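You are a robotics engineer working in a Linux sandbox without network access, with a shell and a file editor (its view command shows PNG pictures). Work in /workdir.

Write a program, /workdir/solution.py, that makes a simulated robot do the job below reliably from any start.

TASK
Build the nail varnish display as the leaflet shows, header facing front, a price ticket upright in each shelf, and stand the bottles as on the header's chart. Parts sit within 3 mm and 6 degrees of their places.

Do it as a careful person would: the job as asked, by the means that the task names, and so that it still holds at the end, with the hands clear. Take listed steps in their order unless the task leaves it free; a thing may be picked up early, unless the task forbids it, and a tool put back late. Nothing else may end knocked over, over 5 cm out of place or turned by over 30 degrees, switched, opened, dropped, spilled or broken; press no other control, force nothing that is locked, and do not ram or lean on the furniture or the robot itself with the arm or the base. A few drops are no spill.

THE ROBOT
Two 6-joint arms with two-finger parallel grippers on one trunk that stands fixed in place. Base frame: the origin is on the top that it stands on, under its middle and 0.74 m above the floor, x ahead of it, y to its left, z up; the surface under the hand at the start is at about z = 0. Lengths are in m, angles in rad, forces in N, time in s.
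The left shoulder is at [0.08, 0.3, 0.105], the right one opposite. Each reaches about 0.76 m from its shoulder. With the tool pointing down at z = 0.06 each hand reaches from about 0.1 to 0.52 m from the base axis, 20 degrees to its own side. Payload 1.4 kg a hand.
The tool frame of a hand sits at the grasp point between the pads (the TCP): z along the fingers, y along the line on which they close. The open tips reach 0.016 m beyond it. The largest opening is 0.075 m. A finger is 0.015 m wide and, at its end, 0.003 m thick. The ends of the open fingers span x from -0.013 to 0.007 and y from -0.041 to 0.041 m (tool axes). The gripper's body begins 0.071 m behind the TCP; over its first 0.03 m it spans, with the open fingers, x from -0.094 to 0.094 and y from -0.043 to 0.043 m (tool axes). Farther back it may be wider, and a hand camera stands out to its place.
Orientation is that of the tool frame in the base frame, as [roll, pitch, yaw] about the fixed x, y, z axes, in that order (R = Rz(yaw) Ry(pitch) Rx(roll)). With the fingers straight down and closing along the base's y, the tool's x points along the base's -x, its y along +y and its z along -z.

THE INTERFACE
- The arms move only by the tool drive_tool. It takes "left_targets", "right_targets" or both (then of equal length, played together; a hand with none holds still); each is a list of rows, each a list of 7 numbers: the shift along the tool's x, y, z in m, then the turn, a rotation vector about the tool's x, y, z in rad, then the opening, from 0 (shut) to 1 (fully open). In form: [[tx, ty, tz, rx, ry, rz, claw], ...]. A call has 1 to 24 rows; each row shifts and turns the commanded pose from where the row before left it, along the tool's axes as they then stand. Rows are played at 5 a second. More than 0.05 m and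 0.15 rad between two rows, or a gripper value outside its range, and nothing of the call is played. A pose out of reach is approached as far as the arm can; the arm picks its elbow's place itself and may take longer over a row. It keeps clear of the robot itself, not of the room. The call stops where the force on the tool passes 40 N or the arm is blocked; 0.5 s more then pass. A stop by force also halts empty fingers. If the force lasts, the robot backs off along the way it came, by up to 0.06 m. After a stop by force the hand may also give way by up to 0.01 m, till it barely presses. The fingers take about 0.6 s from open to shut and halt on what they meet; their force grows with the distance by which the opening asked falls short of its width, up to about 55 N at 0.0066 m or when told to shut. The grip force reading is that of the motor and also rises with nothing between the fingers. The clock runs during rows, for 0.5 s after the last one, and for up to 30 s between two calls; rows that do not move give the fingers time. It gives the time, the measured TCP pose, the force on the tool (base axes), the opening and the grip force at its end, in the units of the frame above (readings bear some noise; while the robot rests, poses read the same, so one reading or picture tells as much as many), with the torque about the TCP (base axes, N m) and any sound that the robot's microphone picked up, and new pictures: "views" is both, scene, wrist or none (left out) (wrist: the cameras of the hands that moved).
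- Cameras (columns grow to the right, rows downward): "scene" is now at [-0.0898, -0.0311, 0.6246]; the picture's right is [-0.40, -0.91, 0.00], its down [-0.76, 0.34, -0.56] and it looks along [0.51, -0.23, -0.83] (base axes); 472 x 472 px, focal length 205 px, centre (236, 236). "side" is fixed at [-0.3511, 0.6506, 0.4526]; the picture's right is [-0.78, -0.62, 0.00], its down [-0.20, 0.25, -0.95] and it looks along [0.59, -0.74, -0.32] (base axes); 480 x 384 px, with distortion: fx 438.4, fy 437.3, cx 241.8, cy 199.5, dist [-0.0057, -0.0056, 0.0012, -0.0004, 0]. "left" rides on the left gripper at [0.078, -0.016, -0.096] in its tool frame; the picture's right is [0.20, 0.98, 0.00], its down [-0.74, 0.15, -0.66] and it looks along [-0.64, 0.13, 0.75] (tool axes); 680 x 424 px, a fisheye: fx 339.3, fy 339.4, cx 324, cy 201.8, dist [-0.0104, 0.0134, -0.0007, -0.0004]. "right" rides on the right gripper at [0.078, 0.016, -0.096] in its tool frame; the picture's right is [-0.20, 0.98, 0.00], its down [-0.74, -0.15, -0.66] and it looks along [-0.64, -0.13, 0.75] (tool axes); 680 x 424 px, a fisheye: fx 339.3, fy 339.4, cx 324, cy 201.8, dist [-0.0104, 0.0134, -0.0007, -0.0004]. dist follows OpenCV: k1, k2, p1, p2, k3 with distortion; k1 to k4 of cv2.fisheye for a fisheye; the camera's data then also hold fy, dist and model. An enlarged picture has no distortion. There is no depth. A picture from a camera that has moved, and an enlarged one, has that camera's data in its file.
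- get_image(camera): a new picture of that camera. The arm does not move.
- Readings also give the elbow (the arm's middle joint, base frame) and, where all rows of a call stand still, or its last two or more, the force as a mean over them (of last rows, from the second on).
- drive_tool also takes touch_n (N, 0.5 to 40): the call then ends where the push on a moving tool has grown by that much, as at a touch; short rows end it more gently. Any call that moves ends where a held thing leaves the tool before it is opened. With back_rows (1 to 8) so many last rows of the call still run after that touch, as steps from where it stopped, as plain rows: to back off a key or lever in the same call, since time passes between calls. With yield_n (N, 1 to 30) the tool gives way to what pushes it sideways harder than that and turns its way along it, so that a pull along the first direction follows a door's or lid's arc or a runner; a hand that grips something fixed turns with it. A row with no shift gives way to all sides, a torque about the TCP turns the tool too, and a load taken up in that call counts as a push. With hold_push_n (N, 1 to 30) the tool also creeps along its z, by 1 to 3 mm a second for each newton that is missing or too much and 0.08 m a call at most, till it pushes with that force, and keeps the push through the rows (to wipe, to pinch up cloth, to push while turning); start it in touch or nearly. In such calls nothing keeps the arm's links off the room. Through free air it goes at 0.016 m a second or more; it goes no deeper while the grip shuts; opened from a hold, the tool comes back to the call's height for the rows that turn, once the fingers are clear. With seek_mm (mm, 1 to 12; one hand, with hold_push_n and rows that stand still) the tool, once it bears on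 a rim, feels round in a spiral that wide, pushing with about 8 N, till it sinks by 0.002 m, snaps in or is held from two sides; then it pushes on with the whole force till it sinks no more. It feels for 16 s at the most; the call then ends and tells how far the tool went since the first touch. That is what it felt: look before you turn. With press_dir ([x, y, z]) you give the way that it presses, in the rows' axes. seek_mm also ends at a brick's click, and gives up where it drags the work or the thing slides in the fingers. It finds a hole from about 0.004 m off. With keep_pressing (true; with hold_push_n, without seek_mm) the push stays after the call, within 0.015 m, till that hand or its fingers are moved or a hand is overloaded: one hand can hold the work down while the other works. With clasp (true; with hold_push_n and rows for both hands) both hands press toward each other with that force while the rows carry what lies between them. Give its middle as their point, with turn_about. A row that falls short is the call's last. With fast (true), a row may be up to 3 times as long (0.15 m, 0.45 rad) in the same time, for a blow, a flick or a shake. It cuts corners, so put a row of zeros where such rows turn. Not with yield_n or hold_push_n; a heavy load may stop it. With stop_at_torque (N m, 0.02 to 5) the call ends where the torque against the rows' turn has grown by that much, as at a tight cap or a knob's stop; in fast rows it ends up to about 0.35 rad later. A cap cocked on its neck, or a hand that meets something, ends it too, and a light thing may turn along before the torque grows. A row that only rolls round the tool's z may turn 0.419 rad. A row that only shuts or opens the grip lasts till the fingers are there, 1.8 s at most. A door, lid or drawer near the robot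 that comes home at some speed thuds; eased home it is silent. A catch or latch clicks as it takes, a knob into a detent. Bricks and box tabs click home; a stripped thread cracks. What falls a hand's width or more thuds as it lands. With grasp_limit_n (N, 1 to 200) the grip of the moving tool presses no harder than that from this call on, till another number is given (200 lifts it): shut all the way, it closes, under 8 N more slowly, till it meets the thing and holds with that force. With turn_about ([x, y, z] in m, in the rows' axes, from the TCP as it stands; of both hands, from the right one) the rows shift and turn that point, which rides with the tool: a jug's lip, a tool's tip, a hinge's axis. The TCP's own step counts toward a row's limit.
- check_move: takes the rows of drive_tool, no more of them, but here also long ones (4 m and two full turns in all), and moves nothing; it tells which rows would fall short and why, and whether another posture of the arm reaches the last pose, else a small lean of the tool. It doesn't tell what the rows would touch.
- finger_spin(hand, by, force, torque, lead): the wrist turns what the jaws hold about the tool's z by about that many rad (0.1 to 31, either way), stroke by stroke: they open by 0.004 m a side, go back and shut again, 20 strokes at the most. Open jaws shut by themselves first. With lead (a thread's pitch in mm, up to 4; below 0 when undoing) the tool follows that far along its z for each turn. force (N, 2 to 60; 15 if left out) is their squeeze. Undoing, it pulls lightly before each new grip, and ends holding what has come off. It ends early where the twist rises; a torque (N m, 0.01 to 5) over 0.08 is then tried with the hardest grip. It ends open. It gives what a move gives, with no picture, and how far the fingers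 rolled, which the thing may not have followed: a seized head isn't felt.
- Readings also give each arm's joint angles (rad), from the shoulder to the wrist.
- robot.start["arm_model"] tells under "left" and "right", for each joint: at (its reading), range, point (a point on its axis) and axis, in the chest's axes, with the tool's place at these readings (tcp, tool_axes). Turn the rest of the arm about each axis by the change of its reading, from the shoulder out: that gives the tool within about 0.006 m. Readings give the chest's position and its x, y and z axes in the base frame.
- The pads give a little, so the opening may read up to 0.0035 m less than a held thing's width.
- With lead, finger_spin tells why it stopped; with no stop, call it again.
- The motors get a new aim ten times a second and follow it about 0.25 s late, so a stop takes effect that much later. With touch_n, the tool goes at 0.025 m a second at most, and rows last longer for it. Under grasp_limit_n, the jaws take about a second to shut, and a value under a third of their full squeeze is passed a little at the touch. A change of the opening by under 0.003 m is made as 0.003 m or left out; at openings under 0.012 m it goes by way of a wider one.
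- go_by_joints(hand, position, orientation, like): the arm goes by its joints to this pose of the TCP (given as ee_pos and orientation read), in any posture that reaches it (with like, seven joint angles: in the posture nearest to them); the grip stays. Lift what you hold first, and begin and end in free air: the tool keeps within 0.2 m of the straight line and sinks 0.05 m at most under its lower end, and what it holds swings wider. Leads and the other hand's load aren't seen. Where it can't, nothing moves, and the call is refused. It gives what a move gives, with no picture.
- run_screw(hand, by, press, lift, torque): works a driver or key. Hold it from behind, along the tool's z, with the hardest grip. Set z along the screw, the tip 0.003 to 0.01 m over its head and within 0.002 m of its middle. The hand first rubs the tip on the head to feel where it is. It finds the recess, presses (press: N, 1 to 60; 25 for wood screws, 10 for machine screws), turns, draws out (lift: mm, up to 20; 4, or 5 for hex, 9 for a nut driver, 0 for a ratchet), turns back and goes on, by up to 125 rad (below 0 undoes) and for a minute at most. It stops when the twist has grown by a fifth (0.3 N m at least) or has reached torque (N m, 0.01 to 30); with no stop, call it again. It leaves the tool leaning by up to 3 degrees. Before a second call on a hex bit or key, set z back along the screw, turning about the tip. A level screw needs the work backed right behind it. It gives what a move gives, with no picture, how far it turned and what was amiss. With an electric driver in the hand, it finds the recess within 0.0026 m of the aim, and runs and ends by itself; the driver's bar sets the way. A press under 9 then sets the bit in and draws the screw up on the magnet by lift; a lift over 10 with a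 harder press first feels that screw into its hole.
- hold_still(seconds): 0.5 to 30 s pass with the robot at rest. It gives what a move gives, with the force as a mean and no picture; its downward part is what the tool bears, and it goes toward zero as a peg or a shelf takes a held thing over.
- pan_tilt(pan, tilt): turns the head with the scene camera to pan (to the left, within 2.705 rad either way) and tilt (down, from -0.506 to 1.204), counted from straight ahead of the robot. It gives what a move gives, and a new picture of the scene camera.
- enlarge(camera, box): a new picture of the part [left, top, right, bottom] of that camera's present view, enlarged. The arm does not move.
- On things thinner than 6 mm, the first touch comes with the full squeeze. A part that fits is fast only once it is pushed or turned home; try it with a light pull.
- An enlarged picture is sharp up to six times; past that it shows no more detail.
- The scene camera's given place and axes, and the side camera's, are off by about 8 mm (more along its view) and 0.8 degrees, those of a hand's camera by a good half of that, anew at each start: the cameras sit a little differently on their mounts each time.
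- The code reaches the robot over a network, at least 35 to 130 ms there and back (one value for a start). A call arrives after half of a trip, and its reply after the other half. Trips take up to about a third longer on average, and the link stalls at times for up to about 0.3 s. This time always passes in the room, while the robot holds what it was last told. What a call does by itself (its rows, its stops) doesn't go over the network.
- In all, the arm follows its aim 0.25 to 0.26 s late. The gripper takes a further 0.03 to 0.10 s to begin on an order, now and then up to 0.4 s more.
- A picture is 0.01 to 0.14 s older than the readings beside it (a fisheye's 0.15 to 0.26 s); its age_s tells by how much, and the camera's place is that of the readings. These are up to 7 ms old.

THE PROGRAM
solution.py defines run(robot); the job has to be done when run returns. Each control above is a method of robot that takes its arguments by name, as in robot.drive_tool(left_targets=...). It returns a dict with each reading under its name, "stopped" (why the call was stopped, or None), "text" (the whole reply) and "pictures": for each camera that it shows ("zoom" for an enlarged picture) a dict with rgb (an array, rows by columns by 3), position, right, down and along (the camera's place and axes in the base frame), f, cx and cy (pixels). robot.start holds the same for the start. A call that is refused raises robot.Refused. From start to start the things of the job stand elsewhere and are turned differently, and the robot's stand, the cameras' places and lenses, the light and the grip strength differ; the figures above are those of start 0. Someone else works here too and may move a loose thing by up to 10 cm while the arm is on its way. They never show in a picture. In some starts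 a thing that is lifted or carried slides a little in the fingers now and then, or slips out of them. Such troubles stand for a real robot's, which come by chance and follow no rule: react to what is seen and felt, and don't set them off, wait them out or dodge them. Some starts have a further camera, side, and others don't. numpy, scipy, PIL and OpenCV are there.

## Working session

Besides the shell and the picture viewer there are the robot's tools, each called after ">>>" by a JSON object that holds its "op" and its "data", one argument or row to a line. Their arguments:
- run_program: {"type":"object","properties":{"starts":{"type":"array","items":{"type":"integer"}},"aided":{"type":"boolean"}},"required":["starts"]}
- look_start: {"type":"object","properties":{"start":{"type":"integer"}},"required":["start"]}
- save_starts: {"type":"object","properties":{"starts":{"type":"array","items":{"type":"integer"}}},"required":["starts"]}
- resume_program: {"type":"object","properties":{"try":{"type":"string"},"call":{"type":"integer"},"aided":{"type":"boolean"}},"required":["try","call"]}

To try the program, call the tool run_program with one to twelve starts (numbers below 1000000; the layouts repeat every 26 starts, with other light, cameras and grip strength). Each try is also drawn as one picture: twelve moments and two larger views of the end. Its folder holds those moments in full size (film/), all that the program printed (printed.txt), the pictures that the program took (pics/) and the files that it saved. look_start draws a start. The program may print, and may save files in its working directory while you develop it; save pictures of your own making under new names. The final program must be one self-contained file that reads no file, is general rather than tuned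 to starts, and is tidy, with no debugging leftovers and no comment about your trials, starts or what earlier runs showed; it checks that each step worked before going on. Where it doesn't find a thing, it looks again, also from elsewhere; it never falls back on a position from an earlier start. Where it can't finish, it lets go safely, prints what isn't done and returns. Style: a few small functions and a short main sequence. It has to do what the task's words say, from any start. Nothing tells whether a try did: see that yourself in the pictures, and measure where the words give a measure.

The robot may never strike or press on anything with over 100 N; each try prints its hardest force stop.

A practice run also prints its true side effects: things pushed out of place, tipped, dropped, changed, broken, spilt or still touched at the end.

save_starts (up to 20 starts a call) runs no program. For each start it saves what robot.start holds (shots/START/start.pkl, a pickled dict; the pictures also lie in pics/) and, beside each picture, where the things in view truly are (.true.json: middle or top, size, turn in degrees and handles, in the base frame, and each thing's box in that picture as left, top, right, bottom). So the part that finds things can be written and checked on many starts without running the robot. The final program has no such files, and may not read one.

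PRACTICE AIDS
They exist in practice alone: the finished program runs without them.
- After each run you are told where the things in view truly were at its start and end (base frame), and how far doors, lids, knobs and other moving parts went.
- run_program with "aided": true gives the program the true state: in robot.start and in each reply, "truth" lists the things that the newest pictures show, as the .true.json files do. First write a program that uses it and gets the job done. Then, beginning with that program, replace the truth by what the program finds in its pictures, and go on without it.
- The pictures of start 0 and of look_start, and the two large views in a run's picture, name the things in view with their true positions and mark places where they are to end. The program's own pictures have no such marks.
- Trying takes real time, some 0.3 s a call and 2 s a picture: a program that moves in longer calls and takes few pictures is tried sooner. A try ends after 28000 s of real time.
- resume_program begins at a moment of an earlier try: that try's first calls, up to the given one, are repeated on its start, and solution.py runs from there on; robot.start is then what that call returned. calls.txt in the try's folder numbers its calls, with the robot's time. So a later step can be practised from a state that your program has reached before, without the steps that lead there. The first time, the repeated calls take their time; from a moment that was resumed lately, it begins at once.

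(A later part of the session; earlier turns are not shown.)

```bash
cd /workdir && cat src/3_vision.py; cat t54.py; cat dev.py
```

```text
# ---------------------------------------------------------------- vision

TINTS = {'pink': (300, 368, .1, .75), 'purple': (240, 312, .2, 1), 'yellow': (42, 70, .5, 1), 'white': (0, 360, 0, .3),
         'any': (0, 360, 0, 1)}


def balanced(image):
    """Takes the camera's colour cast out, going by the whitest pixels. Overexposed ones stay as they are."""
    pixels = image[::6, ::6].reshape(-1, 3)
    pixels = pixels[pixels.max(1) < 253]
    white = np.median(pixels[pixels.min(1) >= np.percentile(pixels.min(1), 97)], 0) + 1
    cast = np.clip(white / white.mean(), .87, 1.13)
    return image / (1 + (cast - 1) * np.clip((255 - image.max(2, keepdims=True)) / 30, 0, 1))


class View:
    """A pinhole picture with its camera's pose, and the balls of the robot that may hide things in it."""

    def __init__(self, image, pose, lens, balls):
        self.image = balanced(cv2.GaussianBlur(image.astype(np.float32), (0, 0), .7))
        self.pose, self.focal, self.centre, self.balls = pose, lens[0, 0], lens[:2, 2], balls
        self.size, self.maps = np.array(image.shape[1::-1]), {}

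    @property
    def eye(self):
        return self.pose[:3, 3]

    def pixels(self, points):
        local = (points - self.eye) @ self.pose[:3, :3]
        return self.focal * local[..., :2] / np.maximum(local[..., 2:], 1e-4) + self.centre

    def shows(self, points):
        pixels = self.pixels(points)
        return ((pixels > 3) & (pixels < self.size - 4)).all(-1)

    def sees(self, points, boxes):
        seen = self.shows(points)
        seen[seen] = ~behind_boxes(self.eye, points[seen], boxes, .7 * MM) & ~behind_balls(self.eye, points[seen], self.balls, 1.5 * MM)
        return seen

    def colours(self, pixels):
        spots = pixels.reshape(len(pixels), -1, 2).astype(np.float32)
        found = cv2.remap(self.image, spots, None, cv2.INTER_LINEAR, borderMode=cv2.BORDER_REPLICATE)
        return found.reshape(pixels.shape[:-1] + (3,))

    def look_up(self, table, pixels, shrink=1, layer=0):
        x, y = (np.clip((pixels[..., k] + .5) / shrink, 0, table.shape[2 - k] - 1).astype(int) for k in (0, 1))
        return table[layer, y, x]

    def tinted(self, tint, points):
        """Whether the picture has this tint at, or right beside, the points."""
        if tint not in self.maps:
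            hue, saturation, value = cv2.split(cv2.cvtColor(self.image, cv2.COLOR_RGB2HSV))
            low, high, pale, deep = TINTS[tint]
            mask = ((hue - low) % 360 <= high - low) & (saturation >= pale) & (saturation <= deep) & (value > 25)
            self.maps[tint] = np.pad(ndimage.maximum_filter(mask, 5)[1:-1, 1:-1], 1)[None]
        return self.look_up(self.maps[tint], self.pixels(points))

    def edginess(self, shrink):
        """For eight directions, how strong an edge runs that way at each pixel of the shrunken picture."""
        if shrink not in self.maps:
            small = cv2.resize(self.image, None, fx=1 / shrink, fy=1 / shrink, interpolation=cv2.INTER_AREA)
            dx, dy = cv2.Sobel(small, -1, 1, 0) / 8, cv2.Sobel(small, -1, 0, 1) / 8
            xx, xy, yy = (dx * dx).sum(-1), (dx * dy).sum(-1), (dy * dy).sum(-1)
            strength, layers = np.sqrt(xx + yy), []
            for sin, cos in ((np.sin(a), np.cos(a)) for a in np.arange(8) * np.pi / 8):
                share = (xx * sin ** 2 - 2 * xy * sin * cos + yy * cos ** 2) / (xx + yy + 1e-6)
                layers.append(np.pad(cv2.GaussianBlur(share ** 3 * strength / (strength + 8), (0, 0), 1)[1:-1, 1:-1], 1))
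            self.maps[shrink] = np.array(layers, np.float32)
        return self.maps[shrink]


def facing(view, kind, poses):
    """Bottles are turned about their axis to face the camera; other parts stay as they are."""
    if kind != 'bottle':
        return poses
    eye = inv(poses) @ np.r_[view.eye, 1]
    return poses @ frame(turn=Z * np.arctan2(eye[..., :1], -eye[..., 1:2]))


def seen_edges(view, shape, pose, boxes):
    """Points and directions, in the part's axes, of the edges in view, and their share of those that face the camera."""
    points, along, face, other_face, rounding = np.split(shape.edges, [3, 6, 9, 12], 1)
    eye = apply(inv(pose), view.eye)
    sight = unit(eye - points)
    a, b = (face * sight).sum(1), (other_face * sight).sum(1)
    outward = unit(np.cross(along, sight))
    outward *= np.sign((outward * (face + other_face)).sum(1))[:, None]
    points = points + rounding * (np.where((a * b < 0)[:, None], outward, unit(face + other_face)) - face - other_face)
    turned_to = (np.maximum(a, b) > .05) & ((a == b) | ~behind_boxes(eye, points, shape.boxes, -.4 * MM))
    seen = np.flatnonzero(turned_to)[view.sees(apply(pose, points[turned_to]), boxes)]
    return points[seen], along[seen], len(seen) / max(1, turned_to.sum())


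def edge_scores(view, points, along, poses, step, faces=None):
    """How well edges lie on the picture's edges at each pose, with a tolerance of about half a step."""
    depth = max((poses[:, :3, 3].mean(0) - view.eye) @ view.pose[:3, 2], distance(poses, view.pose).mean() / 2)
    shrink = int(np.clip(round(.6 * step * view.focal / depth), 1, 8))
    scores = []
    for some in np.array_split(poses, len(poses) // 2000 + 1):
        pixels = view.pixels(apply(some, points))
        run = view.pixels(apply(some, points + along * MM)) - pixels
        layer = np.round(np.arctan2(run[..., 1], run[..., 0]) * 8 / np.pi).astype(int) % 8
        found = view.look_up(view.edginess(shrink), pixels, shrink, layer)
        if faces is not None:
            sight = (inv(some) @ np.r_[view.eye, 1])[:, None, :3] - points
            found = found * (np.maximum((sight * faces[:, :3]).sum(-1), (sight * faces[:, 3:]).sum(-1)) > 0)
        scores.append(found.mean(1))
    return np.concatenate(scores)


def edge_offsets(view, pixels, normals, reach):
    """Places and weights of the picture's edges along each normal."""
    steps = np.arange(-reach - 2, reach + 3)
    sideways = np.array([-1.5, 0, 1.5])[:, None] * (normals[:, ::-1] * [-1, 1])[:, None, None]
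    patch = view.colours(pixels[:, None, None] + steps[:, None, None] * normals[:, None, None] + sideways)
    slope = np.linalg.norm((patch[:, 2:] - patch[:, :-2]).mean(2), axis=-1) / 2
    askew = np.linalg.norm(patch[:, 2:-2, 2] - patch[:, 2:-2, 0], axis=-1) / 3
    a, b, c = slope[:, :-2], slope[:, 1:-1], slope[:, 2:]
    peak = (b > a) & (b >= c) & (b > 1)
    weights = peak * b / (b + 2.5) * b ** 2 / (b ** 2 + 6 * askew ** 2 + 1e-6)
    return steps[2:-2] + peak * .5 * (a - c) / np.minimum(a - 2 * b + c, -1e-6), weights


class Fit:
    """A part's pose pulled from a start onto the picture's edges, and toward a guess that has the given covariance.

    It tells how well the edges match, what share of them is seen, and whether the part would be in plain view.
    Its merit also counts how many edges it accounts for.
    """

    def __init__(self, view, kind, start, guess, covariance, boxes):
        self.pose, self.quality, self.merit, self.seen, self.plain, shape = start, 0, 0, 0, False, SHAPES[kind]
        points, along, share = seen_edges(view, shape, start, boxes)
        if len(points) < 12:
            return
        prior, rows = 4 * np.linalg.inv(covariance), np.arange(len(points))
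        for width in (3, 2, 1.5, 1, 1):
            world = apply(self.pose, points)
            pixels = view.pixels(world)
            normals = unit(view.pixels(apply(self.pose, points + along * 1e-4)) - pixels)[:, ::-1] * [1, -1]
            places, weights = edge_offsets(view, pixels, normals, int(2.5 * width) + 2)
            local = (world - view.eye) @ view.pose[:3, :3]
            pull = view.focal / local[:, 2:] * np.c_[normals, -(normals * local[:, :2]).sum(1) / local[:, 2]]
            pull = pull @ view.pose[:3, :3].T @ self.pose[:3, :3]
            jacobian, drift, step = np.c_[pull, np.cross(points, pull)], offset(guess, self.pose), np.zeros(6)
            for _ in range(4):
                match = weights * np.exp(-.5 * ((places - (jacobian @ step)[:, None]) / width) ** 2)
                best = match.argmax(1)
                weighted = jacobian.T * match[rows, best] / width ** 2
                step = np.linalg.solve(weighted @ jacobian + prior, weighted @ places[rows, best] - prior @ drift)
            self.pose = self.pose @ twist(step)
        spots, broad = apply(self.pose, shape.tinted), breadth(view.eye, kind, start) > .3
        tinted = view.tinted(shape.tint, spots[view.sees(spots, boxes)])
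        self.quality = match[rows, best].mean() / shape.crisp * min(1, (tinted.sum() + 2) / ((.85 if broad else .5) * len(tinted) + 2))
        self.seen, self.merit = share, self.quality * len(points) ** .4
        self.plain = share > .5 and broad and local[:, 2].mean() / view.focal < 1.15 * MM
        self.covariance = 4 * np.linalg.inv(weighted @ jacobian + prior)


def best_apart(poses, scores, count, apart):
    """The best poses, none of which lies like a better one."""
    marks = np.c_[poses[:, :3, 3], poses[:, :3, 0] * 40 * MM]
    scores, chosen = scores.copy(), []
    while len(chosen) < count and scores.max() > 0:
        chosen.append(scores.argmax())
        scores[np.linalg.norm(marks - marks[chosen[-1]], axis=1) < apart] = 0
    return poses[chosen]


def track(view, kind, guess, covariance, boxes):
    """The best fit among poses that are drawn ever more closely round the guess."""
    turned_back = inv(facing(view, kind, guess)) @ guess
    guess, covariance = guess @ inv(turned_back), restated(covariance, turned_back)
    points, along, _ = seen_edges(view, SHAPES[kind], guess, boxes)
    starts = [guess]
    if len(points) >= 12:
        thin, root = len(points) // 120 + 1, np.linalg.cholesky(covariance)
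        step = np.sqrt(np.trace(covariance[:3, :3]) + np.trace(covariance[3:, 3:]) * (points ** 2).sum(1).mean()) / 4
        draws = np.zeros((30, 6))
        for scale in .4 ** np.arange(1 + max(0, np.log(step / MM) / np.log(2.5))):
            draws = np.repeat(draws, int(30 + 120 * scale * min(1, step / (8 * MM))), 0)
            draws += scale * RANDOM.normal(size=draws.shape) @ root.T
            scores = edge_scores(view, points[::thin], along[::thin], guess @ twist(draws), step * scale)
            draws = draws[np.argsort(-scores)[:30]]
        starts += list(best_apart(guess @ twist(draws), np.arange(30., 0, -1), 4, MM))
    fits = [Fit(view, kind, start, guess, covariance, boxes) for start in starts]
    drifts = [offset(guess, fit.pose) for fit in fits]
    best = fits[np.argmax([fit.quality - .004 * drift @ np.linalg.solve(covariance, drift) for fit, drift in zip(fits, drifts)])]
    best.pose = best.pose @ turned_back
    return best


def spread(shifts, turns):
    """A covariance from deviations in mm and degrees."""
    return np.diag(np.r_[np.multiply(shifts, MM), np.multiply(turns, DEG)] ** 2)


def resting_spread(kind):
    leans = {'side': (1, 2), 'header': (2, 1), 'ticket': (4, 1)}.get(kind, (.7, .7))
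    return spread((4, 4, 2), (*leans, .01 if kind == 'bottle' else 2))


def breadth(eye, kind, poses):
    """How large a part looks from the eye, as a share of its largest face: little where it is seen edge-on."""
    size = np.ptp(SHAPES[kind].edges[:, :3], axis=0)
    return abs(unit((inv(poses) @ np.r_[eye, 1])[..., :3] - Z * size[2] / 2)) @ (size.min() / size)


def detect(view, kind, boxes, places):
    """Fits, best first, of parts of one kind that rest at any of the places, turned any way."""
    shape, poses = SHAPES[kind], []
    places = places + Z * rest_height(kind)
    places = places[box_distance(places, boxes) > 8 * MM]
    for yaw in [0] if kind == 'bottle' else np.arange(0, 360, 4) * DEG:
        turned = apply(frame(turn=Z * yaw), shape.tinted)
        left = places[view.tinted(shape.tint, places + turned[0])]
        left = left[view.tinted(shape.tint, left[:, None] + turned).mean(1) > .8]
        poses.append(frame(left, Z * yaw))
    poses = np.concatenate(poses)
    for count, keep in ((25, 3000), (200, 1000)):
        if not len(poses):
            return []
        poses = facing(view, kind, poses)
        edges = shape.edges[::len(shape.edges) // count + 1]
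        scores = edge_scores(view, edges[:, :3], edges[:, 3:6], poses, 3 * MM * (2 if count < 50 else 1), edges[:, 6:12])
        scores *= breadth(view.eye, kind, poses) ** .15
        best = np.argsort(-scores)[:keep]
        poses, scores = poses[best], scores[best]
    fits = []
    for pose in best_apart(poses, scores, 6 + 3 * COUNTS[kind], 9 * MM):
        hidden_by = np.vstack([boxes, placed(shape.holder, pose)])
        fits.append(track(view, kind, pose, resting_spread(kind) / 4, hidden_by))
    return sorted(fits, key=lambda fit: -fit.quality * breadth(view.eye, kind, fit.pose) ** .15)


"""follow_load offline: t54.py run_start look..."""
from dbg import *
from types import SimpleNamespace as N
for a in sys.argv[1:]:
    r,n=a.split(':');L=pickle.load(open('runs/%s/looks/%s.pkl'%(r.replace('_','_start'),n),'rb'));rgb=cv2.imdecode(L['rgb'],1)
    v=View(rgb,L['pose'],np.array([[L['focal'],0,L['centre'][0]],[0,0,L['centre'][1]]]),L['balls'])
    (k,p,q,_,_),b=[(f,b) for f,b in zip(L['fits'],L['boxes']) if f[4]][0]
    out=[]
    for rep in range(3):
        arm=N(tool=L['tool'],hold=L['pre']['hold'],load=N(kind=k));t=time.time()
        fit=World.follow_load(N(boxes=lambda *x:b),arm,v);out.append('%.2f (%s) %.1fs'%(fit.quality,fmt(offset(L['pre']['hold'],arm.hold)),time.time()-t))
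    print(a,k,'%.2f'%q,*out,sep=' | ')
"""dev hooks: log.txt, overlays in looks/, checkpoints"""
from dbg import *
import re
SEEN=set();T0=time.time();S=dict(calls=0,t=0,n=0,truth=None)
def log(*a): print('%4.0f %4.0f c%d'%(time.time()-T0,S['t'],S['calls']),*a,file=open('log.txt','a'))
class Rob:
    def __init__(s,r): s.r=r;s.start=r.start;s.Refused=r.Refused
    def __getattr__(s,n):
        def f(**k):
            S['calls']+=1;d=getattr(s.r,n)(**k);S['t']=d.get('time_s',S['t'])
            if d.get('truth'): S['truth']=d['truth']
            if d.get('stopped'): log('STOPPED',d['stopped'])
            for l in d['text'].splitlines():
                key=re.sub(r'[-0-9.]+','',l)[:25]
                if 'sound' in l.lower() or 'heard' in l.lower() or 'short' in l.lower() or key not in SEEN and S['n']>2 and not l.startswith(('left','right','time','chest','head')): log('TEXT',l[:200])
                SEEN.add(key)
            S['last']=d
            if S['t']>S.setdefault('t0',S['t'])+3300: raise RuntimeError('dev time cap')
            return d
        return f
def overlay(w,view,fits,name):
    im=bgr(view)
    for t,f in fits.items():
        if f.seen>0:
            draw(view,t.kind,f.pose,im,w.boxes(t),(0,255,0) if f.quality>GOOD_FIT else (0,0,255))
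    os.makedirs('looks',exist_ok=True);cv2.imwrite('looks/'+name+'.jpg',im)
_look=World.look
def look(w,arm,*a,**k):
    before=list(w.things);pre=dict(things=[(t.kind,t.pose,t.seat) for t in w.things],hold=arm.hold,tool=arm.tool)
    view,fits=_look(w,arm,*a,**k);S['n']+=1;name='%03d'%S['n']
    overlay(w,view,fits,name)
    pickle.dump(dict(rgb=cv2.imencode('.png',S['last']['pictures']['zoom']['rgb'])[1],pose=view.pose,focal=view.focal,centre=view.centre,balls=view.balls,pre=pre,fits=[(t.kind,f.pose,f.quality,t.seat,t is arm.load) for t,f in fits.items()],boxes=[w.boxes(t) for t in fits],truth=S['truth'],tool=arm.tool),open('looks/'+name+'.pkl','wb'))
    log('look',name,arm.name,' '.join('%s%s:%.2f/%.2f'%(t.kind[:2],'*' if t is arm.load else '' if t.seat is None else t.seat,f.quality,f.seen) for t,f in fits.items() if f.seen>.05 and (len(fits)<6 or f.quality<GOOD_FIT and f.seen>.3 or t.kind=='base')),'LOST '+' '.join(t.kind for t in before if t not in w.things) if len(w.things)<len(before) else '')
    return view,fits
World.look=look
_glance=World.glance
def glance(w,arm,things):
    pre=arm.hold;pre_things=[(t.kind,t.pose,t.seat) for t in w.things];pose0=[None];_sv=World.scene_view
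    view,fits=_glance(w,arm,things);S['n']+=1;name='%03dg'%S['n']
    given=w.scene_error@camera_pose(S['last']['pictures']['zoom'])
    f2=dict(fits);f2[w.base]=copy.copy(fits[w.base]);f2[w.base].pose=view.pose@inv(given)@fits[w.base].pose
    overlay(w,view,f2,name)
    pickle.dump(dict(rgb=cv2.imencode('.png',S['last']['pictures']['zoom']['rgb'])[1],pose=view.pose,focal=view.focal,centre=view.centre,balls=view.balls,pre=dict(things=pre_things,hold=pre,tool=arm.tool),fits=[(t.kind,f.pose,f.quality,t.seat,t is arm.load) for t,f in f2.items()],boxes=[w.boxes(t) for t in fits],truth=S['truth'],tool=arm.tool),open('looks/'+name+'.pkl','wb'))
    log('glance',name,' '.join('%s%s:%.2f/%.2f'%(t.kind[:2],'*' if t is arm.load else '' if t.seat is None else t.seat,f.quality,f.seen) for t,f in fits.items()),'base',fmt(offset(w.base.pose,fits[w.base].pose)),'| load',fmt(offset(pre,arm.hold)),'|',' '.join('%.1f'%(apply(inv(w.seat('side',t.seat))@f.pose,[0,.07,.1])[0]/MM) for t,f in fits.items() if t.kind=='side'))
    return view,fits
World.glance=glance
_survey=World.survey
def survey(w):
    _survey(w);v=w.room.view;im=bgr(v)
    for t in w.things: draw(v,t.kind,t.pose,im,w.boxes(t))
    S['n']+=1;os.makedirs('looks',exist_ok=True);cv2.imwrite('looks/%03ds.jpg'%S['n'],im);log('survey missing',w.missing())
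World.survey=survey
def compare(w,truth):
    out=[]
    for t in truth:
        k=kind_of(t['name']);P=true_pose(t);c=w.of(k)
        if c:
            b=min(c,key=lambda x:distance(x.pose,P));d=(b.pose[:3,3]-P[:3,3])/MM;out.append('%s(%.0f,%.0f)'%(k[:2],d[0],d[1]))
    log('err',' '.join(out))
core.print=lambda *a: log('PRINT',*a)
def hook(name,after=None,before=None,owner=core):
    f=getattr(owner,name)
    def g(*a,**k):
        t=time.time()
        if before: before(*a,**k)
        try: r=f(*a,**k)
        except Trouble as e:
            if not getattr(e,'said',0): e.said=1;log('TROUBLE in',name,e)
            raise
        if time.time()-t>15 and name in('route','next_move','choose_site'): log(name,'took %.0f'%(time.time()-t))
        if after: after(r,*a,**k)
        return r
    setattr(owner,name,g)
    if owner is core: globals()[name]=g
for n in ('route','grab','pick','drag','sight','refresh','carry'): hook(n)
def say_move(m,w,*a): log('MOVE',m.thing.kind,m.seat,m.arm.name,'%.1f'%m.cost,pp(m.start),'->',pp(m.target),'pad(%.0f %.0f %.0f) w%.0f tilt %.0f'%(*(m.grasp@[0,0,.008,1])[:3]/MM,m.width/MM,np.arccos(-m.grasp[2,2])/DEG*np.sign(m.grasp[2,0]*-1)))
hook('next_move');hook('unblocked',say_move)
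hook('lower',lambda r,*d: log('  lower %.1f'%(r/MM),'calls',S['calls']-S['c0']),lambda *a: S.update(c0=S['calls']))
hook('place',lambda r,w,m: log('  placed',fmt(offset((w.seat(m.thing.kind,m.seat) if m.seat is not None else m.target@m.last_turn),m.thing.pose))),lambda w,m: log('  gap %.1f hold'%(m.arm.gap/MM),fmt(offset(np.eye(4),m.grasp@m.arm.hold))))
hook('choose_site',lambda r,w: log('SITE',pp(r)))
hook('take_stock',lambda r,w: (compare(w,S['truth0']),log('scene error',fmt(offset(np.eye(4),w.scene_error)))))
hook('settle',lambda r,a,goal,*x: log('  settle',S['calls']-S['c1'],fmt(offset(goal,a.tool)),'bias',fmt(a.bias)) if distance(goal,a.tool)>3.5*MM else 0,lambda *a: S.update(c1=S['calls']),Arm)
class Enough(BaseException): pass
def checkpoint(w,count=1):
    save_world(w,'w%d.pkl'%S['calls']);log('CHECKPOINT');S['steps']=S.get('steps',999)-count
    if S['steps']<0: raise Enough
_play=Arm.play
def play(a,path,**k):
    try: _play(a,path,**k)
    finally:
        f=lambda x: ' '.join('%.2f'%v for v in x)
        print(S['calls'],a.name,len(path),'|',f(path[-1]/DEG),'|',f((a.joints-path[-1])/DEG),'|',f(a.bias/np.repeat([MM,DEG],3)),'|',f(a.force),'| %.1f %d'%(a.gap/MM,a.load is not None),file=open('joints.txt','a'))
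Arm.play=play
hook('persist',None,lambda w,step,*d: checkpoint(w,step is core.fill_seat) if step is not core.fill_seat or not w.seated(*d) else 0)
def begin(robot):
    r=Rob(robot);S['truth0']=robot.start.get('truth',[])
    if 'arm_model' in robot.start and robot.start['time_s']<.1: return World(r),True
    for l in open('/workdir/resume.txt').read().splitlines():
        name,steps=l.split();w=pickle.load(open('/workdir/'+name,'rb'))
        if all(np.linalg.norm(a.reading[:3,3]-robot.start[a.name+'_ee_pos'])<.02 for a in w.arms): break
    else: raise RuntimeError('no checkpoint matches')
    S['steps']=int(steps);S['calls']=int(name.split('/w')[-1][:-4]);log('RESUME',name);w=load_world('/workdir/'+name,r)
    for a in w.arms: a.read(robot.start)
    return w,False
def dev_run(robot):
    import traceback
    w,fresh=begin(robot);S['w']=w
    if not fresh: core.get_ready=lambda w: setattr(w,'site',w.base.pose if any(t.seat is not None for t in w.things) else None)
    try: exec(compile(SRC,'run','exec'),vars(core),dict(world=w,robot=w.robot))
    except Exception: log('CRASH',traceback.format_exc()[-1500:])
    except Enough: return
    S['steps']=999;checkpoint(w)
import inspect as _i,textwrap
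SRC=textwrap.dedent(''.join(l for l in _i.getsourcelines(core.run)[0][1:] if 'World(' not in l))
def probe(arm,goal,landing,aside,way):
    log('   peck goal %.0f'%(goal/MM),fmt(landing),'aside',np.round(aside[:2]/MM,1),'way',way)
core.probe=probe
```

```bash
cd /workdir && grep -n -E "look 05[0-9]|MOVE|TROUBLE|STOPPED|gap|TEXT" runs/044_start221/log.txt | sed -n 1,60p | cut -c1-190; cat m2.py
```

```text
39: 405  277 c149 MOVE side 0 right 0.5 (433 -253 5 y-82) -> (350 -36 6 y-89) pad(0 22 56) w5 tilt 30
42: 425  312 c163   gap 4.2 hold -0.4 1.2 -0.4 0.4 0.3 -0.2
59: 505  383 c207 MOVE side 1 right 0.4 (442 -310 5 y-83) -> (352 -176 6 y-89) pad(0 22 56) w5 tilt 30
62: 521  406 c223   gap 4.2 hold -0.3 2.2 0.2 0.6 0.2 -0.2
73: 566  448 c249 MOVE shelf 0 right 1.0 (157 -78 -0 y-65) -> (296 -107 30 y-89) pad(0 0 15) w43 tilt 20
76: 582  473 c267   gap 42.2 hold -0.8 0.7 1.1 0.1 0.0 0.0
77: 588  478 c270 look 050 right ba:0.74/0.17 sh*:0.74/0.87 si1:0.89/0.13 si0:0.64/0.35 
78: 597  489 c275 look 051 right ba:0.72/0.19 sh*:0.75/0.84 si1:0.90/0.13 si0:0.69/0.33 
82: 612  500 c282 look 052 right ba:0.68/0.24 sh*:0.76/0.86 si1:0.89/0.14 si0:0.75/0.24 
83: 617  508 c289 look 053 right ba:0.70/0.32 sh0:0.84/0.91 
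86: 618  508 c289 MOVE shelf 1 right 1.5 (233 99 -1 y-5) -> (341 -106 58 y-89) pad(0 0 15) w43 tilt 20
87: 623  516 c296 look 054 right sh:0.79/0.98 
88: 637  539 c313 look 055 right sh*:0.37/0.78 
89: 637  539 c313   gap 42.2 hold 0.0 0.0 0.0 0.0 0.0 0.0
90: 645  547 c318 look 056 right ba:0.67/0.11 sh*:0.38/0.77 si1:0.80/0.14 si0:0.77/0.18 
91: 655  557 c323 look 057 right ba:0.68/0.10 sh*:0.38/0.84 si1:0.90/0.13 si0:0.79/0.17 
93: 666  566 c328 look 058 right ba:0.58/0.12 sh*:0.45/0.83 si1:0.83/0.15 si0:1.01/0.10 
96: 683  581 c337 look 059 right ba:0.56/0.12 sh*:0.39/0.83 si1:0.84/0.13 si0:1.00/0.11 
133:1018  869 c456 TROUBLE in route no free way for the left arm
134:1026  869 c456 TROUBLE in route no free way for the left arm
145:1122  986 c494 TROUBLE in refresh not found: shelf
174:1527 1359 c620 TROUBLE in refresh not found: shelf
203:1904 1731 c744 TROUBLE in refresh not found: shelf
221:2159 1977 c825 TROUBLE in route no free way for the left arm
222:2165 1977 c825 TROUBLE in route no free way for the left arm
234:2287 2117 c874 TROUBLE in refresh not found: shelf
263:2662 2498 c990 TROUBLE in refresh not found: shelf
292:3075 2904 c1112 TROUBLE in refresh not found: shelf
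321:3457 3285 c1238 TROUBLE in refresh not found: shelf
"""m2.py run start name name ... -> pics/a.png"""
import sys,glob,cv2,numpy as np
from dbg import stack
ims=[]
for a in sys.argv[2:]:
    s,n=a.split(':');f=glob.glob('runs/%s_start%s*/looks/%s*.jpg'%(sys.argv[1],s,n))[0];im=cv2.imread(f)
    if im.shape[1]>1000: im=im[150:850,150:1500];im=cv2.resize(im,None,fx=1000/1350,fy=1000/1350,interpolation=cv2.INTER_AREA)[:500];parts=[im[:,:500].copy(),im[:,500:].copy()]
    else: parts=[cv2.resize(im,(500,500),interpolation=cv2.INTER_AREA)]
    cv2.putText(parts[0],a,(5,20),0,.6,(0,255,255),2);ims+=parts
cv2.imwrite('pics/a.png',stack(ims,2 if len(ims)<5 else 3 if len(ims) in(5,6) and not any('s' in a for a in sys.argv[2:]) else 4))
```

```bash
cd /workdir && cat src/4_arm.py src/2_parts.py
```

```text
# ---------------------------------------------------------------- the arms

UPPER_ARM, FOREARM, WRIST, ELBOW_KINK = .264, .2522, .074, .2403
WRIST_TO_TCP = np.array([.044, 0, .1663])
JOINT_RANGE = np.array([(-2.5, 2.5), (-1.536, 2.059), (ELBOW_KINK + .1, 3.054), (-1.536, 1.536), (-1.536, 1.536), (-2.059, 2.059)])
PARKED = np.array([0, -27, 70, 15, 0, 0]) * DEG
FRICTION = np.array([.25, -.7, .9, -.65, .7, .55]) * DEG  # dead band of each joint, signed to shake against each other
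SWING = np.outer([1.4, 1.4, 1.4, 1, .6, .2, -.1, -.4, -.4, -.4], np.eye(6)[0]) * DEG  # takes up the first joint's wide play
STIFFNESS = np.array([8, 8, 8, 2, 1, 1])  # of the joints, relative to each other
WIDEST, LENS, MOST_ROWS = 75 * MM, np.array([.078, 0, -.096]), 24


def link_poses(joints):
    """Upper arm, forearm, wrist and tool, from a point on the turning axis at shoulder height."""
    q = np.moveaxis(np.asarray(joints), -1, 0)[..., None]
    upper = frame(turn=Z * q[0]) @ frame(X * .02, Y * q[1])
    fore = upper @ frame(Z * UPPER_ARM, Y * (q[2] - ELBOW_KINK))
    wrist = fore @ frame(Z * FOREARM, Y * (q[3] + ELBOW_KINK))
    return upper, fore, wrist, wrist @ frame(Z * WRIST, -X * q[4]) @ frame(turn=Z * q[5]) @ frame(WRIST_TO_TCP)


def joints_for(tool):
    """The inverse of link_poses; a pose out of reach gives a straight elbow."""
    axes = tool[..., :3, :3]
    x, y, z = np.moveaxis(tool[..., :3, 3] - axes @ WRIST_TO_TCP, -1, 0)
    swing = np.arctan2(y, x)
    cos, sin = np.cos(swing)[..., None], np.sin(swing)[..., None]
    out, side, up = cos * axes[..., 0, :] + sin * axes[..., 1, :], cos * axes[..., 1, :] - sin * axes[..., 0, :], axes[..., 2, :]
    pitch = np.arctan2(out[..., 2], up[..., 2]) % (2 * np.pi)
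    across = np.cos(pitch)[..., None] * out - np.sin(pitch)[..., None] * up
    r, h = np.hypot(x, y) - .02 - WRIST * np.sin(pitch), z - WRIST * np.cos(pitch)
    bend = np.arccos(np.clip((r * r + h * h - UPPER_ARM ** 2 - FOREARM ** 2) / (2 * UPPER_ARM * FOREARM), -1, 1))
    shoulder = np.arctan2(r, h) - np.arctan2(FOREARM * np.sin(bend), UPPER_ARM + FOREARM * np.cos(bend))
    return np.stack([swing, shoulder, bend + ELBOW_KINK, pitch - shoulder - bend - ELBOW_KINK,
                     np.arcsin(np.clip(side[..., 2], -1, 1)), np.arctan2(-across[..., 1], across[..., 0])], -1)


def row_of_balls(a, b, radius):
    count = int(np.linalg.norm(np.subtract(b, a)) / max(1.4 * radius, 4)) + 2
    return np.c_[np.linspace(a, b, count), np.full(count, radius)] * MM


def hand_balls(side):
    """The gripper's body, its motor and the camera on its stalk."""
    body = [row_of_balls((x, -29, -76), (x, 29, -76), 15) for x in (-82, -60, -44, -26, -7)]
    return np.vstack(body + [row_of_balls((-44, 0, -110), (-44, 0, -175), 31), row_of_balls((-85, -8, -102), (-85, 8, -102), 16),
                             row_of_balls((-15, 0, -125), (70, side * 15, -114), 8), np.array([89, side * 18, -110, 19]) * MM])


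FINGER_ROWS = ((14.5, -4, 1.5), (9, -9, 2), (2, -16, 2.5), (-6, -23, 3.2), (-15, -31, 4.8), (-26, -40, 7), (-38, -52, 10),
               (-52, -75, 13), (-61, -9, 17))
FINGER_BALLS = np.vstack([row_of_balls((7 - r, way * r, z), (back, way * r, z), r) for z, back, r in FINGER_ROWS for way in (-1, 1)])
ARM_BALLS = (row_of_balls((0, 0, -60), (0, 0, 0), 50), row_of_balls((0, 0, 50), (0, 0, 264), 40),
             row_of_balls((-45, 0, 30), (0, 0, 252), 42), row_of_balls((-55, 0, 74), (55, 0, 74), 33))
STAND_BALLS, INNER_BALLS = len(ARM_BALLS[0]) + 1, sum(map(len, ARM_BALLS))
MAST = boxes_of([(-45, 45, -45, 45, 0, 30), (-200, 25, -35, 35, 0, 700)])
# The robot keeps these balls on its hand away from its mast, its stands' plates and its upper arm.
GUARD_BALLS = np.array([(-22, 0, -18, 51), (-40, 0, -78, 70), (90, 0, -110, 22)]) * MM
GUARDED = np.vstack([MAST, boxes_of([(-103, 103, y - 115, y + 115, 0, 56) for y in (-300, 300)])])
GUARDED_ARM = np.vstack([row_of_balls((-20, 0, -10), (-20, 0, 0), 75), row_of_balls((0, 0, 50), (0, 0, 264), 44)])


def pose_of(reply, hand):
    return frame(reply[hand + '_ee_pos'], Rotation.from_euler('xyz', reply[hand + '_orientation']).as_rotvec())


class Arm:
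    """One arm. Its joints and tool pose are the true ones, as far as the calibration knows them.

    The errors are six numbers each for its stand, its camera's mount, its joints, and the joints' passing play.
    The bias is the shift and turn that make up for how the tool trails its aim.
    """

    def __init__(self, robot, name, errors):
        self.robot, self.name, self.errors, self.hand = robot, name, errors, hand_balls(1 if name == 'right' else -1)
        points = np.array(robot.start['arm_model'][name]['point'])
        self.shoulder = frame(np.r_[points[0, :2], points[1, 2]] + robot.start['chest position'])
        self.opening, self.load, self.hold, self.bias, self.calibrated = WIDEST, None, None, np.zeros(6), False
        self.read(robot.start)
        self.aim, self.adrift, self.pinch = self.reading, False, None

    def read(self, reply):
        self.reading = pose_of(reply, self.name)
        self.gap, self.force = reply[self.name + '_finger_gap'], np.array(reply[self.name + '_force'])
        if self.load:
            self.load.pose = self.tool @ self.hold

    @property
    def stand(self):
        return self.shoulder @ twist(self.errors[:6])

    @property
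    def misreading(self):
        return self.errors[12:18] + self.errors[18:]

    @property
    def joints(self):
        return joints_for(inv(self.shoulder) @ self.reading) + self.misreading

    @property
    def aimed(self):
        return joints_for(nudged(inv(self.shoulder) @ self.aim, -self.bias)) + self.misreading

    @property
    def tool(self):
        return self.tool_at(self.joints)

    def tool_at(self, joints):
        return self.stand @ link_poses(joints)[3]

    def solve(self, tools):
        return joints_for(inv(self.stand) @ tools)

    def solve_leaning(self, tools, pivots, most):
        """Joints for the tool poses; where the wrist needs it, the hand is tipped outward about the pivots, by no more than most."""
        axes = unit(np.cross(pivots - self.stand[:3, 3], Z))
        joints = np.array([self.solve(frame(pivots, axes * lean) @ frame(-pivots) @ tools) for lean in np.linspace(0, most, 5)])
        return np.take_along_axis(joints, np.minimum(self.leeway(joints), 4 * DEG).argmax(0)[None, ..., None], 0)[0]

    def leeway(self, joints):
        """How far, in rad, the joints are from their stops, from a straight elbow and from a wrist over the shoulder."""
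        read = joints - self.misreading
        slopes = np.sin(np.cumsum(read[..., 1:4], -1) - [0, ELBOW_KINK, 0])
        straight = np.maximum(np.minimum(joints, read)[..., 2] - ELBOW_KINK, 0) ** 2 / 2 - DEG
        room = np.minimum(read - JOINT_RANGE[:, 0], JOINT_RANGE[:, 1] - read).min(-1)
        return np.minimum(np.minimum(room, straight), 4 * slopes @ [UPPER_ARM, FOREARM, WRIST])

    def guard_room(self, joints):
        """How far the hand is from where the robot would stop it for coming too near to itself."""
        upper, *_, tool = link_poses(joints - self.misreading)
        centres = apply(self.shoulder @ nudged(tool, self.bias), GUARD_BALLS[:, :3])
        other = np.diag([1, -1, 1, 1]) @ self.shoulder @ link_poses(PARKED)[0]
        to_arms = [(np.linalg.norm(apply(inv(link), centres)[..., None, :] - GUARDED_ARM[:, :3], axis=-1) - GUARDED_ARM[:, 3]).min(-1)
                   for link in (self.shoulder @ upper, other)]
        return (np.min([*to_arms, box_distance(centres, GUARDED)], 0) - GUARD_BALLS[:, 3]).min(-1)

    def balls(self, joints, gap, laden=False):
        """Centres and radii of balls that cover the stand, the arm, the hand, the load if asked, and the fingers."""
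        links = [self.stand @ pose for pose in link_poses(joints)]
        tool = links[-1]
        parts = [*zip([np.broadcast_to(self.stand, tool.shape)] + links, ARM_BALLS + (self.hand,)), (tool, FINGER_BALLS)]
        if laden and self.load:
            parts.insert(-1, (tool @ self.hold, SHAPES[self.load.kind].balls))
        centres = [apply(pose, balls[:, :3]) for pose, balls in parts]
        centres[-1] += np.sign(FINGER_BALLS[:, 1:2]) * (np.asarray(gap)[..., None] / 2 * tool[..., :3, 1])[..., None, :]
        return np.concatenate(centres, -2), np.concatenate([balls[:, 3] for _, balls in parts])

    def true_camera(self, given):
        """The true pose of a hand camera's picture, from the pose that came with it."""
        lens = frame(apply(inv(self.reading), given[:3, 3]))
        return self.tool @ lens @ twist(self.errors[6:12]) @ inv(lens) @ inv(self.reading) @ given

    def rows_to(self, aims):
        """The rows toward these poses, with long steps divided, and the pose after each of them."""
        steps = [self.aim]
        for aim in aims:
            step = offset(steps[-1], aim)
            for left in range(int(max(np.linalg.norm(step[:3]) / .048, np.linalg.norm(step[3:]) / .145)) + 1, 0, -1):
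                steps.append(steps[-1] @ twist(offset(steps[-1], aim) / left))
        opening = float(np.clip(self.opening / WIDEST, 0, 1))
        return [[*map(float, offset(a, b)), opening] for a, b in zip(steps, steps[1:])], steps[1:]

    def play(self, path, **options):
        """Sends a row for each set of joints, with the shortest call first. A few rows that would fall short are left out."""
        asked = joints_for(nudged(link_poses(np.array(path) - self.misreading)[3], self.bias))
        aims, left_out = list(self.shoulder @ link_poses(np.clip(asked, *JOINT_RANGE.T))[3]), 0
        while aims:
            rows, aims = self.rows_to(aims)
            count = (len(rows) - 1) % MOST_ROWS + 1
            targets = {self.name + '_targets': rows[:count]}
            short = re.search(r'fall short: rows? (\d+)', self.robot.check_move(**targets)['text'])
            if short:
                left_out += 1
                if left_out > 12 or int(short[1]) == len(aims):
                    raise Trouble(f'the {self.name} arm cannot go there')
                del aims[int(short[1]) - 1]
                continue
            reply = self.robot.drive_tool(**targets, **options)
            self.read(reply)
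            self.aim, aims = self.reading if reply['stopped'] else aims[count - 1], aims[count:]
            if reply['stopped']:
                raise Trouble(f'{self.name} arm: {reply["stopped"]}')
            self.adrift |= 'out of reach' in reply['text']
            if self.adrift and self.guard_room(self.joints) > 3 * MM:
                self.take_aim(reply)

    def take_aim(self, reply):
        """After a row has fallen short, the commanded pose is unknown; this sets it to where the tool is."""
        with suppress(self.robot.Refused):
            self.read(self.robot.go_by_joints(hand=self.name, position=list(reply[self.name + '_ee_pos']),
                                              orientation=list(reply[self.name + '_orientation'])))
            self.aim, self.adrift = pose_of(reply, self.name), False

    def glide(self, path, shake=1.):
        """Follows a path. A shake on every joint takes the friction out of them; it fades at the end and rests between calls."""
        sizes = np.broadcast_to(shake, len(path))
        sizes = np.r_[sizes[0] / 2, sizes[1:], sizes[-1] * np.array([.85, .7, .55, .4] if sizes[-1] else []), 0, 0]
        sizes[::-MOST_ROWS] = 0
        path = np.array([*path] + [path[-1]] * (len(sizes) - len(path)))
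        shaken = path + (2.7 * sizes * (-1) ** np.arange(len(path)))[:, None] * FRICTION
        self.play(np.where(self.guard_room(shaken)[:, None] > 0, shaken, path))

    def line(self, step, *poses, swing=0):
        """Joints along the straight ways from where the tool is through these poses; at the first, the arm may swing in from a side."""
        legs = []
        for start, end in zip((self.tool, *poses), poses):
            move = offset(start, end)
            count = int(np.hypot(np.linalg.norm(move[:3]), .2 * np.linalg.norm(move[3:])) / step) + 1
            legs.append(self.solve(start @ twist(np.linspace(0, 1, count + 1)[1:, None] * move)))
        return np.vstack(legs[:1] + [legs[0][-1] + swing * SWING] * abs(swing) + legs[1:])

    def give(self):
        """How the joints yield to a push on the load from below, for each metre that the load is raised by it."""
        heights = (self.tool_at(self.joints + 1e-4 * np.eye(7, 6)) @ self.hold)[:, 2, 3]
        slopes = (heights[:6] - heights[6]) / 1e-4
        return slopes / STIFFNESS / (slopes ** 2 / STIFFNESS).sum()

    def settle(self, goal, tolerance, swing=0):
        """Glides to a tool pose nearby, in free air, and learns the bias that brings the tool exactly there."""
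        for gain in (.8, .5, .35):
            self.glide(self.line(4.5 * MM, *[goal] * 4, swing=swing))
            miss, limits = offset(self.tool, goal), np.repeat([12 * MM, 2 * DEG], 3)
            size = np.linalg.norm(miss[:3]) + .05 * np.linalg.norm(miss[3:])
            miss = (miss.reshape(2, 3) @ self.tool[:3, :3].T).ravel()
            self.bias = np.clip(self.bias + gain * min(1, size / (2 * MM)) * miss, -limits, limits)
            if size < tolerance:
                break

    def holds(self, width):
        return self.gap > max(width / 4, width - 5 * MM)

    def grip(self, opening, force=200):
        self.opening = opening
        self.play([self.aimed] * (3 if force > 55 else 7), grasp_limit_n=force)

# ---------------------------------------------------------------- the parts

class Shape:
    """A part's drawing: edges to look for and how crisp they are, boxes that it fills, points that show its colour."""

    def __init__(self, tint, tinted, holder=(), crisp=1.):
        self.tint, self.tinted, self.holder, self.crisp = tint, np.array(tinted) * MM, boxes_of(holder), crisp
        self.edges, self.boxes, self.balls = np.zeros((0, 13)), NO_BOXES, np.zeros((0, 4))

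    def edge(self, a, b, face, other_face, rounding=0):
        a, b = np.array(a, float), np.array(b, float)
        count = max(1, int(np.linalg.norm(b - a) / 2))
        rest = np.r_[unit(b - a), face, other_face, rounding * MM]
        self.edges = np.vstack([self.edges] + [np.r_[(a + (b - a) * (k + .5) / count) * MM, rest] for k in range(count)])

    def mark(self, points, face):
            self.edge(a, b, face, face)

    def prism(self, outline, axis, low, high, rounding=0):
        """An anticlockwise outline drawn out along an axis; a third number thins that corner."""
        def corner(point, level):
            return np.insert(np.array(point[:2], float), axis, np.sign(level) * point[2] / 2 if point[2:] else level)

        def outward(a, b):
            return unit(np.insert([b[1] - a[1], a[0] - b[0]], axis, 0.))

        for before, a, b in zip(outline[-1:] + outline, outline, outline[1:] + outline[:1]):
            for level, face in ((high, np.eye(3)[axis]), (low, -np.eye(3)[axis])):
                self.edge(corner(a, level), corner(b, level), face, outward(a, b), rounding)
            if (a[0] - before[0]) * (b[1] - a[1]) > (a[1] - before[1]) * (b[0] - a[0]):
                self.edge(corner(a, low), corner(a, high), outward(before, a), outward(a, b), rounding)

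    def fill(self, *spans):
        box = boxes_of(spans)[0]
        radius = box[3:6].min()
        counts = np.ceil(2 * (box[3:6] - radius) / max(radius, 14 * MM)).astype(int) + 1
        centres = box[:3] + grid(*(np.linspace(-h, h, n) for h, n in zip(box[3:6] - radius, counts)))
        self.boxes = np.vstack([self.boxes, box])
        self.balls = np.vstack([self.balls, np.c_[centres, np.full(len(centres), radius)]])

    def block(self, x0, x1, y0, y1, z0, z1, rounding=0):
        self.fill(x0, x1, y0, y1, z0, z1)
        self.prism([(x0, y0), (x1, y0), (x1, y1), (x0, y1)], 2, z0, z1, rounding)


def rectangle(x, y, half_x, half_y, z):
    return [(x + i * half_x, y + j * half_y, z) for i, j in ((-1, -1), (1, -1), (1, 1), (-1, 1), (-1, -1))]


def arc(x, y, z, radius, start=0, end=360, pieces=24):
    return [(x + radius * np.cos(a), y + radius * np.sin(a), z) for a in np.linspace(start, end, pieces + 1) * DEG]


def base_shape():
    shape = Shape('pink', grid((-40, -20, 0, 20, 40), (-77,), (6,)))
    shape.block(-94.9, 94.9, -86.9, 86.9, 0, 6, 1.3)
    for x in (-70, 70):
        for wall, cap in ((-7.2, -83.7), (3, 79.7)):
            shape.block(x + wall, x + wall + 4.2, -79.7, 79.7, 6, 24.1, 1.3)
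            shape.block(x - 7.2, x + 7.2, cap, cap + 4, 6, 24.8, 1.3)
    shape.mark(rectangle(0, -77.05, 50, 9.05, 6.45), Z)
    return shape


def side_shape():
    shape = Shape('purple', [(0, y, z) for y, top in ((-74, 22), (-50, 31), (-28, 48), (-4, 59), (18, 76), (42, 87), (75, 108))
                             for z in np.linspace(21, top, top // 25 + 1)], (-28, 28, -64, 64, -6, 18), .83)
    outline = [(-79, 2.5), (-76.5, 0), (76.5, 0), (79, 2.5), (79, 112), (73.1, 112), (71.5, 110.4), (71.5, 92),
               (67.5, 92), (67.5, 110.4), (65.9, 112), (60, 112)]
    for back, front, tab, z in ((60, 13, 42, 80), (13, -33, -4, 52), (-33, -79, -50, 24)):
        outline += [(back, z), (tab + 7, z), (tab + 7, z + 6.2), (tab + 4.5, z + 11.2, 2), (tab - 4.5, z + 11.2, 2),
                    (tab - 7, z + 6.2), (tab - 7, z), (front, z)]
        shape.fill(-2.5, 2.5, front, back, 0, z)
        shape.fill(-2, 2, tab - 6, tab + 6, z, z + 11)
    shape.fill(-2.5, 2.5, 60, 79, 0, 92)
    for y in (60, 71.5):
        shape.fill(-2.5, 2.5, y, y + 7.5, 92, 112)
    shape.prism(outline, 0, -2.5, 2.5)
    return shape


def shelf_shape():
    shape = Shape('white', grid((-80, -58, -20, 20, 58, 80), (-8, 16), (16,)))
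    shape.block(-86, 86, -21.5, 21.5, 0, 16)
    shape.mark(rectangle(0, -15.5, 25.9, 1.7, 16), Z)
    for x in (-70, 70):
        shape.mark(rectangle(x, 6, 3.2, 7.7, 16), Z)
    for x in (-40, 0, 40):
        shape.mark(arc(x, 6, 14.8, 12.65, pieces=36), Z)
    return shape


def header_shape():
    shape = Shape('pink', [*grid((-75, -35, 5, 40, 75), [0], (40, 65)), *grid((-75, -57, -39, -21), [0], (79, 127))],
                  (-53, 53, -18, 18, -6, 20))
    outline = [(-86, 0)]
    for x in (-70, 70):
        outline += [(x - 5.8, 0), (x - 3.3, 2.5), (x - 3.3, 8), (x + 3.3, 8), (x + 3.3, 2.5), (x + 5.8, 0)]
    shape.prism(outline + [(86, 0), (86, 129.6), (80.6, 135), (-80.6, 135), (-86, 129.6)], 1, -1.5, 1.5)
    shape.fill(-86, 86, -1.5, 1.5, 0, 135)
    for outline in [rectangle(48, 102.15, 30, 26.15, 0)] + [arc(x, z, 0, 7.2, pieces=16) for x, _, z in CHART / MM]:
        shape.mark([(x, -1.6, z) for x, z, _ in outline], -Y)
    return shape


def ticket_shape():
    shape = Shape('yellow', grid((-20, 0, 20), (0,), (17, 30)), (-17, 17, -25, 25, -6, 12))
    shape.prism([(-25, 2.4), (-22.6, 0), (22.6, 0), (25, 2.4), (25, 33.5), (-25, 33.5)], 1, -1, 1)
    shape.fill(-25, 25, -1, 1, 0, 33.5)
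    return shape


def bottle_shape():
    """Drawn as it looks from its -y side; it is turned to face each camera."""
    shape = Shape('any', [(0, 0, 50)], crisp=.93)
    lines = [arc(0, 0, 65.5, 7.14, 0, 180, 12), arc(0, 0, 66, 5.87), arc(0, 0, 37.6, 7.27, 195, 345, 10),
             arc(0, 0, 2.2, 11.8, 180, 360, 14), arc(0, 0, 30.9, 12, 0, 40, 4), arc(0, 0, 30.9, 12, 140, 180, 4)]
    for way in (-1, 1):
        lines += [[(way * 7.27, 0, 39), (way * 7.14, 0, 65)], [(way * 12, 0, 3), (way * 12, 0, 30)]]
    for line in lines:
        shape.mark(line, (0, -.6, .8))
    shape.fill(-11, 11, -11, 11, 0, 37)
    shape.fill(-7, 7, -7, 7, 37, 66)
    return shape


# The chart's dots on the header, and the seats on the base in the leaflet's order: bottles from the back row on.
CHART = np.array([(x, -1.6, z) for z in (118.2, 102, 85.8) for x in (30, 48, 66)]) * MM
SHELVES = [(0, -56, 30), (0, -10, 58), (0, 36, 86)]
SEATS = {'side': [(-70, 0, 6), (70, 0, 6)], 'shelf': SHELVES, 'header': [(0, 69.5, 90)],
         'ticket': [(0, y - 15.5, z + 6) for _, y, z in SHELVES[::-1]],
         'bottle': [(x, y + 6, z + 6) for _, y, z in SHELVES[::-1] for x in (-40, 0, 40)]}
SEATS = {kind: frame(np.array(places) * MM) for kind, places in SEATS.items()}
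SHAPES = {'base': base_shape(), 'side': side_shape(), 'shelf': shelf_shape(), 'header': header_shape(),
          'ticket': ticket_shape(), 'bottle': bottle_shape()}
COUNTS = {'base': 1, **{kind: len(seats) for kind, seats in SEATS.items()}}
STEPS = [(kind, number) for kind in SEATS for number in range(COUNTS[kind])]
VARNISH = np.vstack([grid((-3, 3), (-3, 3), [66]), grid((-5, 0, 5), [-11.5], (12, 20, 27))]) * MM  # where a bottle shows its colour


def rest_height(kind):
    return 6 * MM if len(SHAPES[kind].holder) else 0
```

```bash
cd /workdir && python3 m2.py 044 221:053 221:054 221:055 221:056 && ls runs/044_start221 && head -c 1500 runs/044_start221/printed.txt
```

```text
calls.txt
film
film.png
joints.txt
log.txt
looks
pics
printed.txt
solution.py
w1240.pkl
w149.pkl
w207.pkl
w249.pkl
w289.pkl
```

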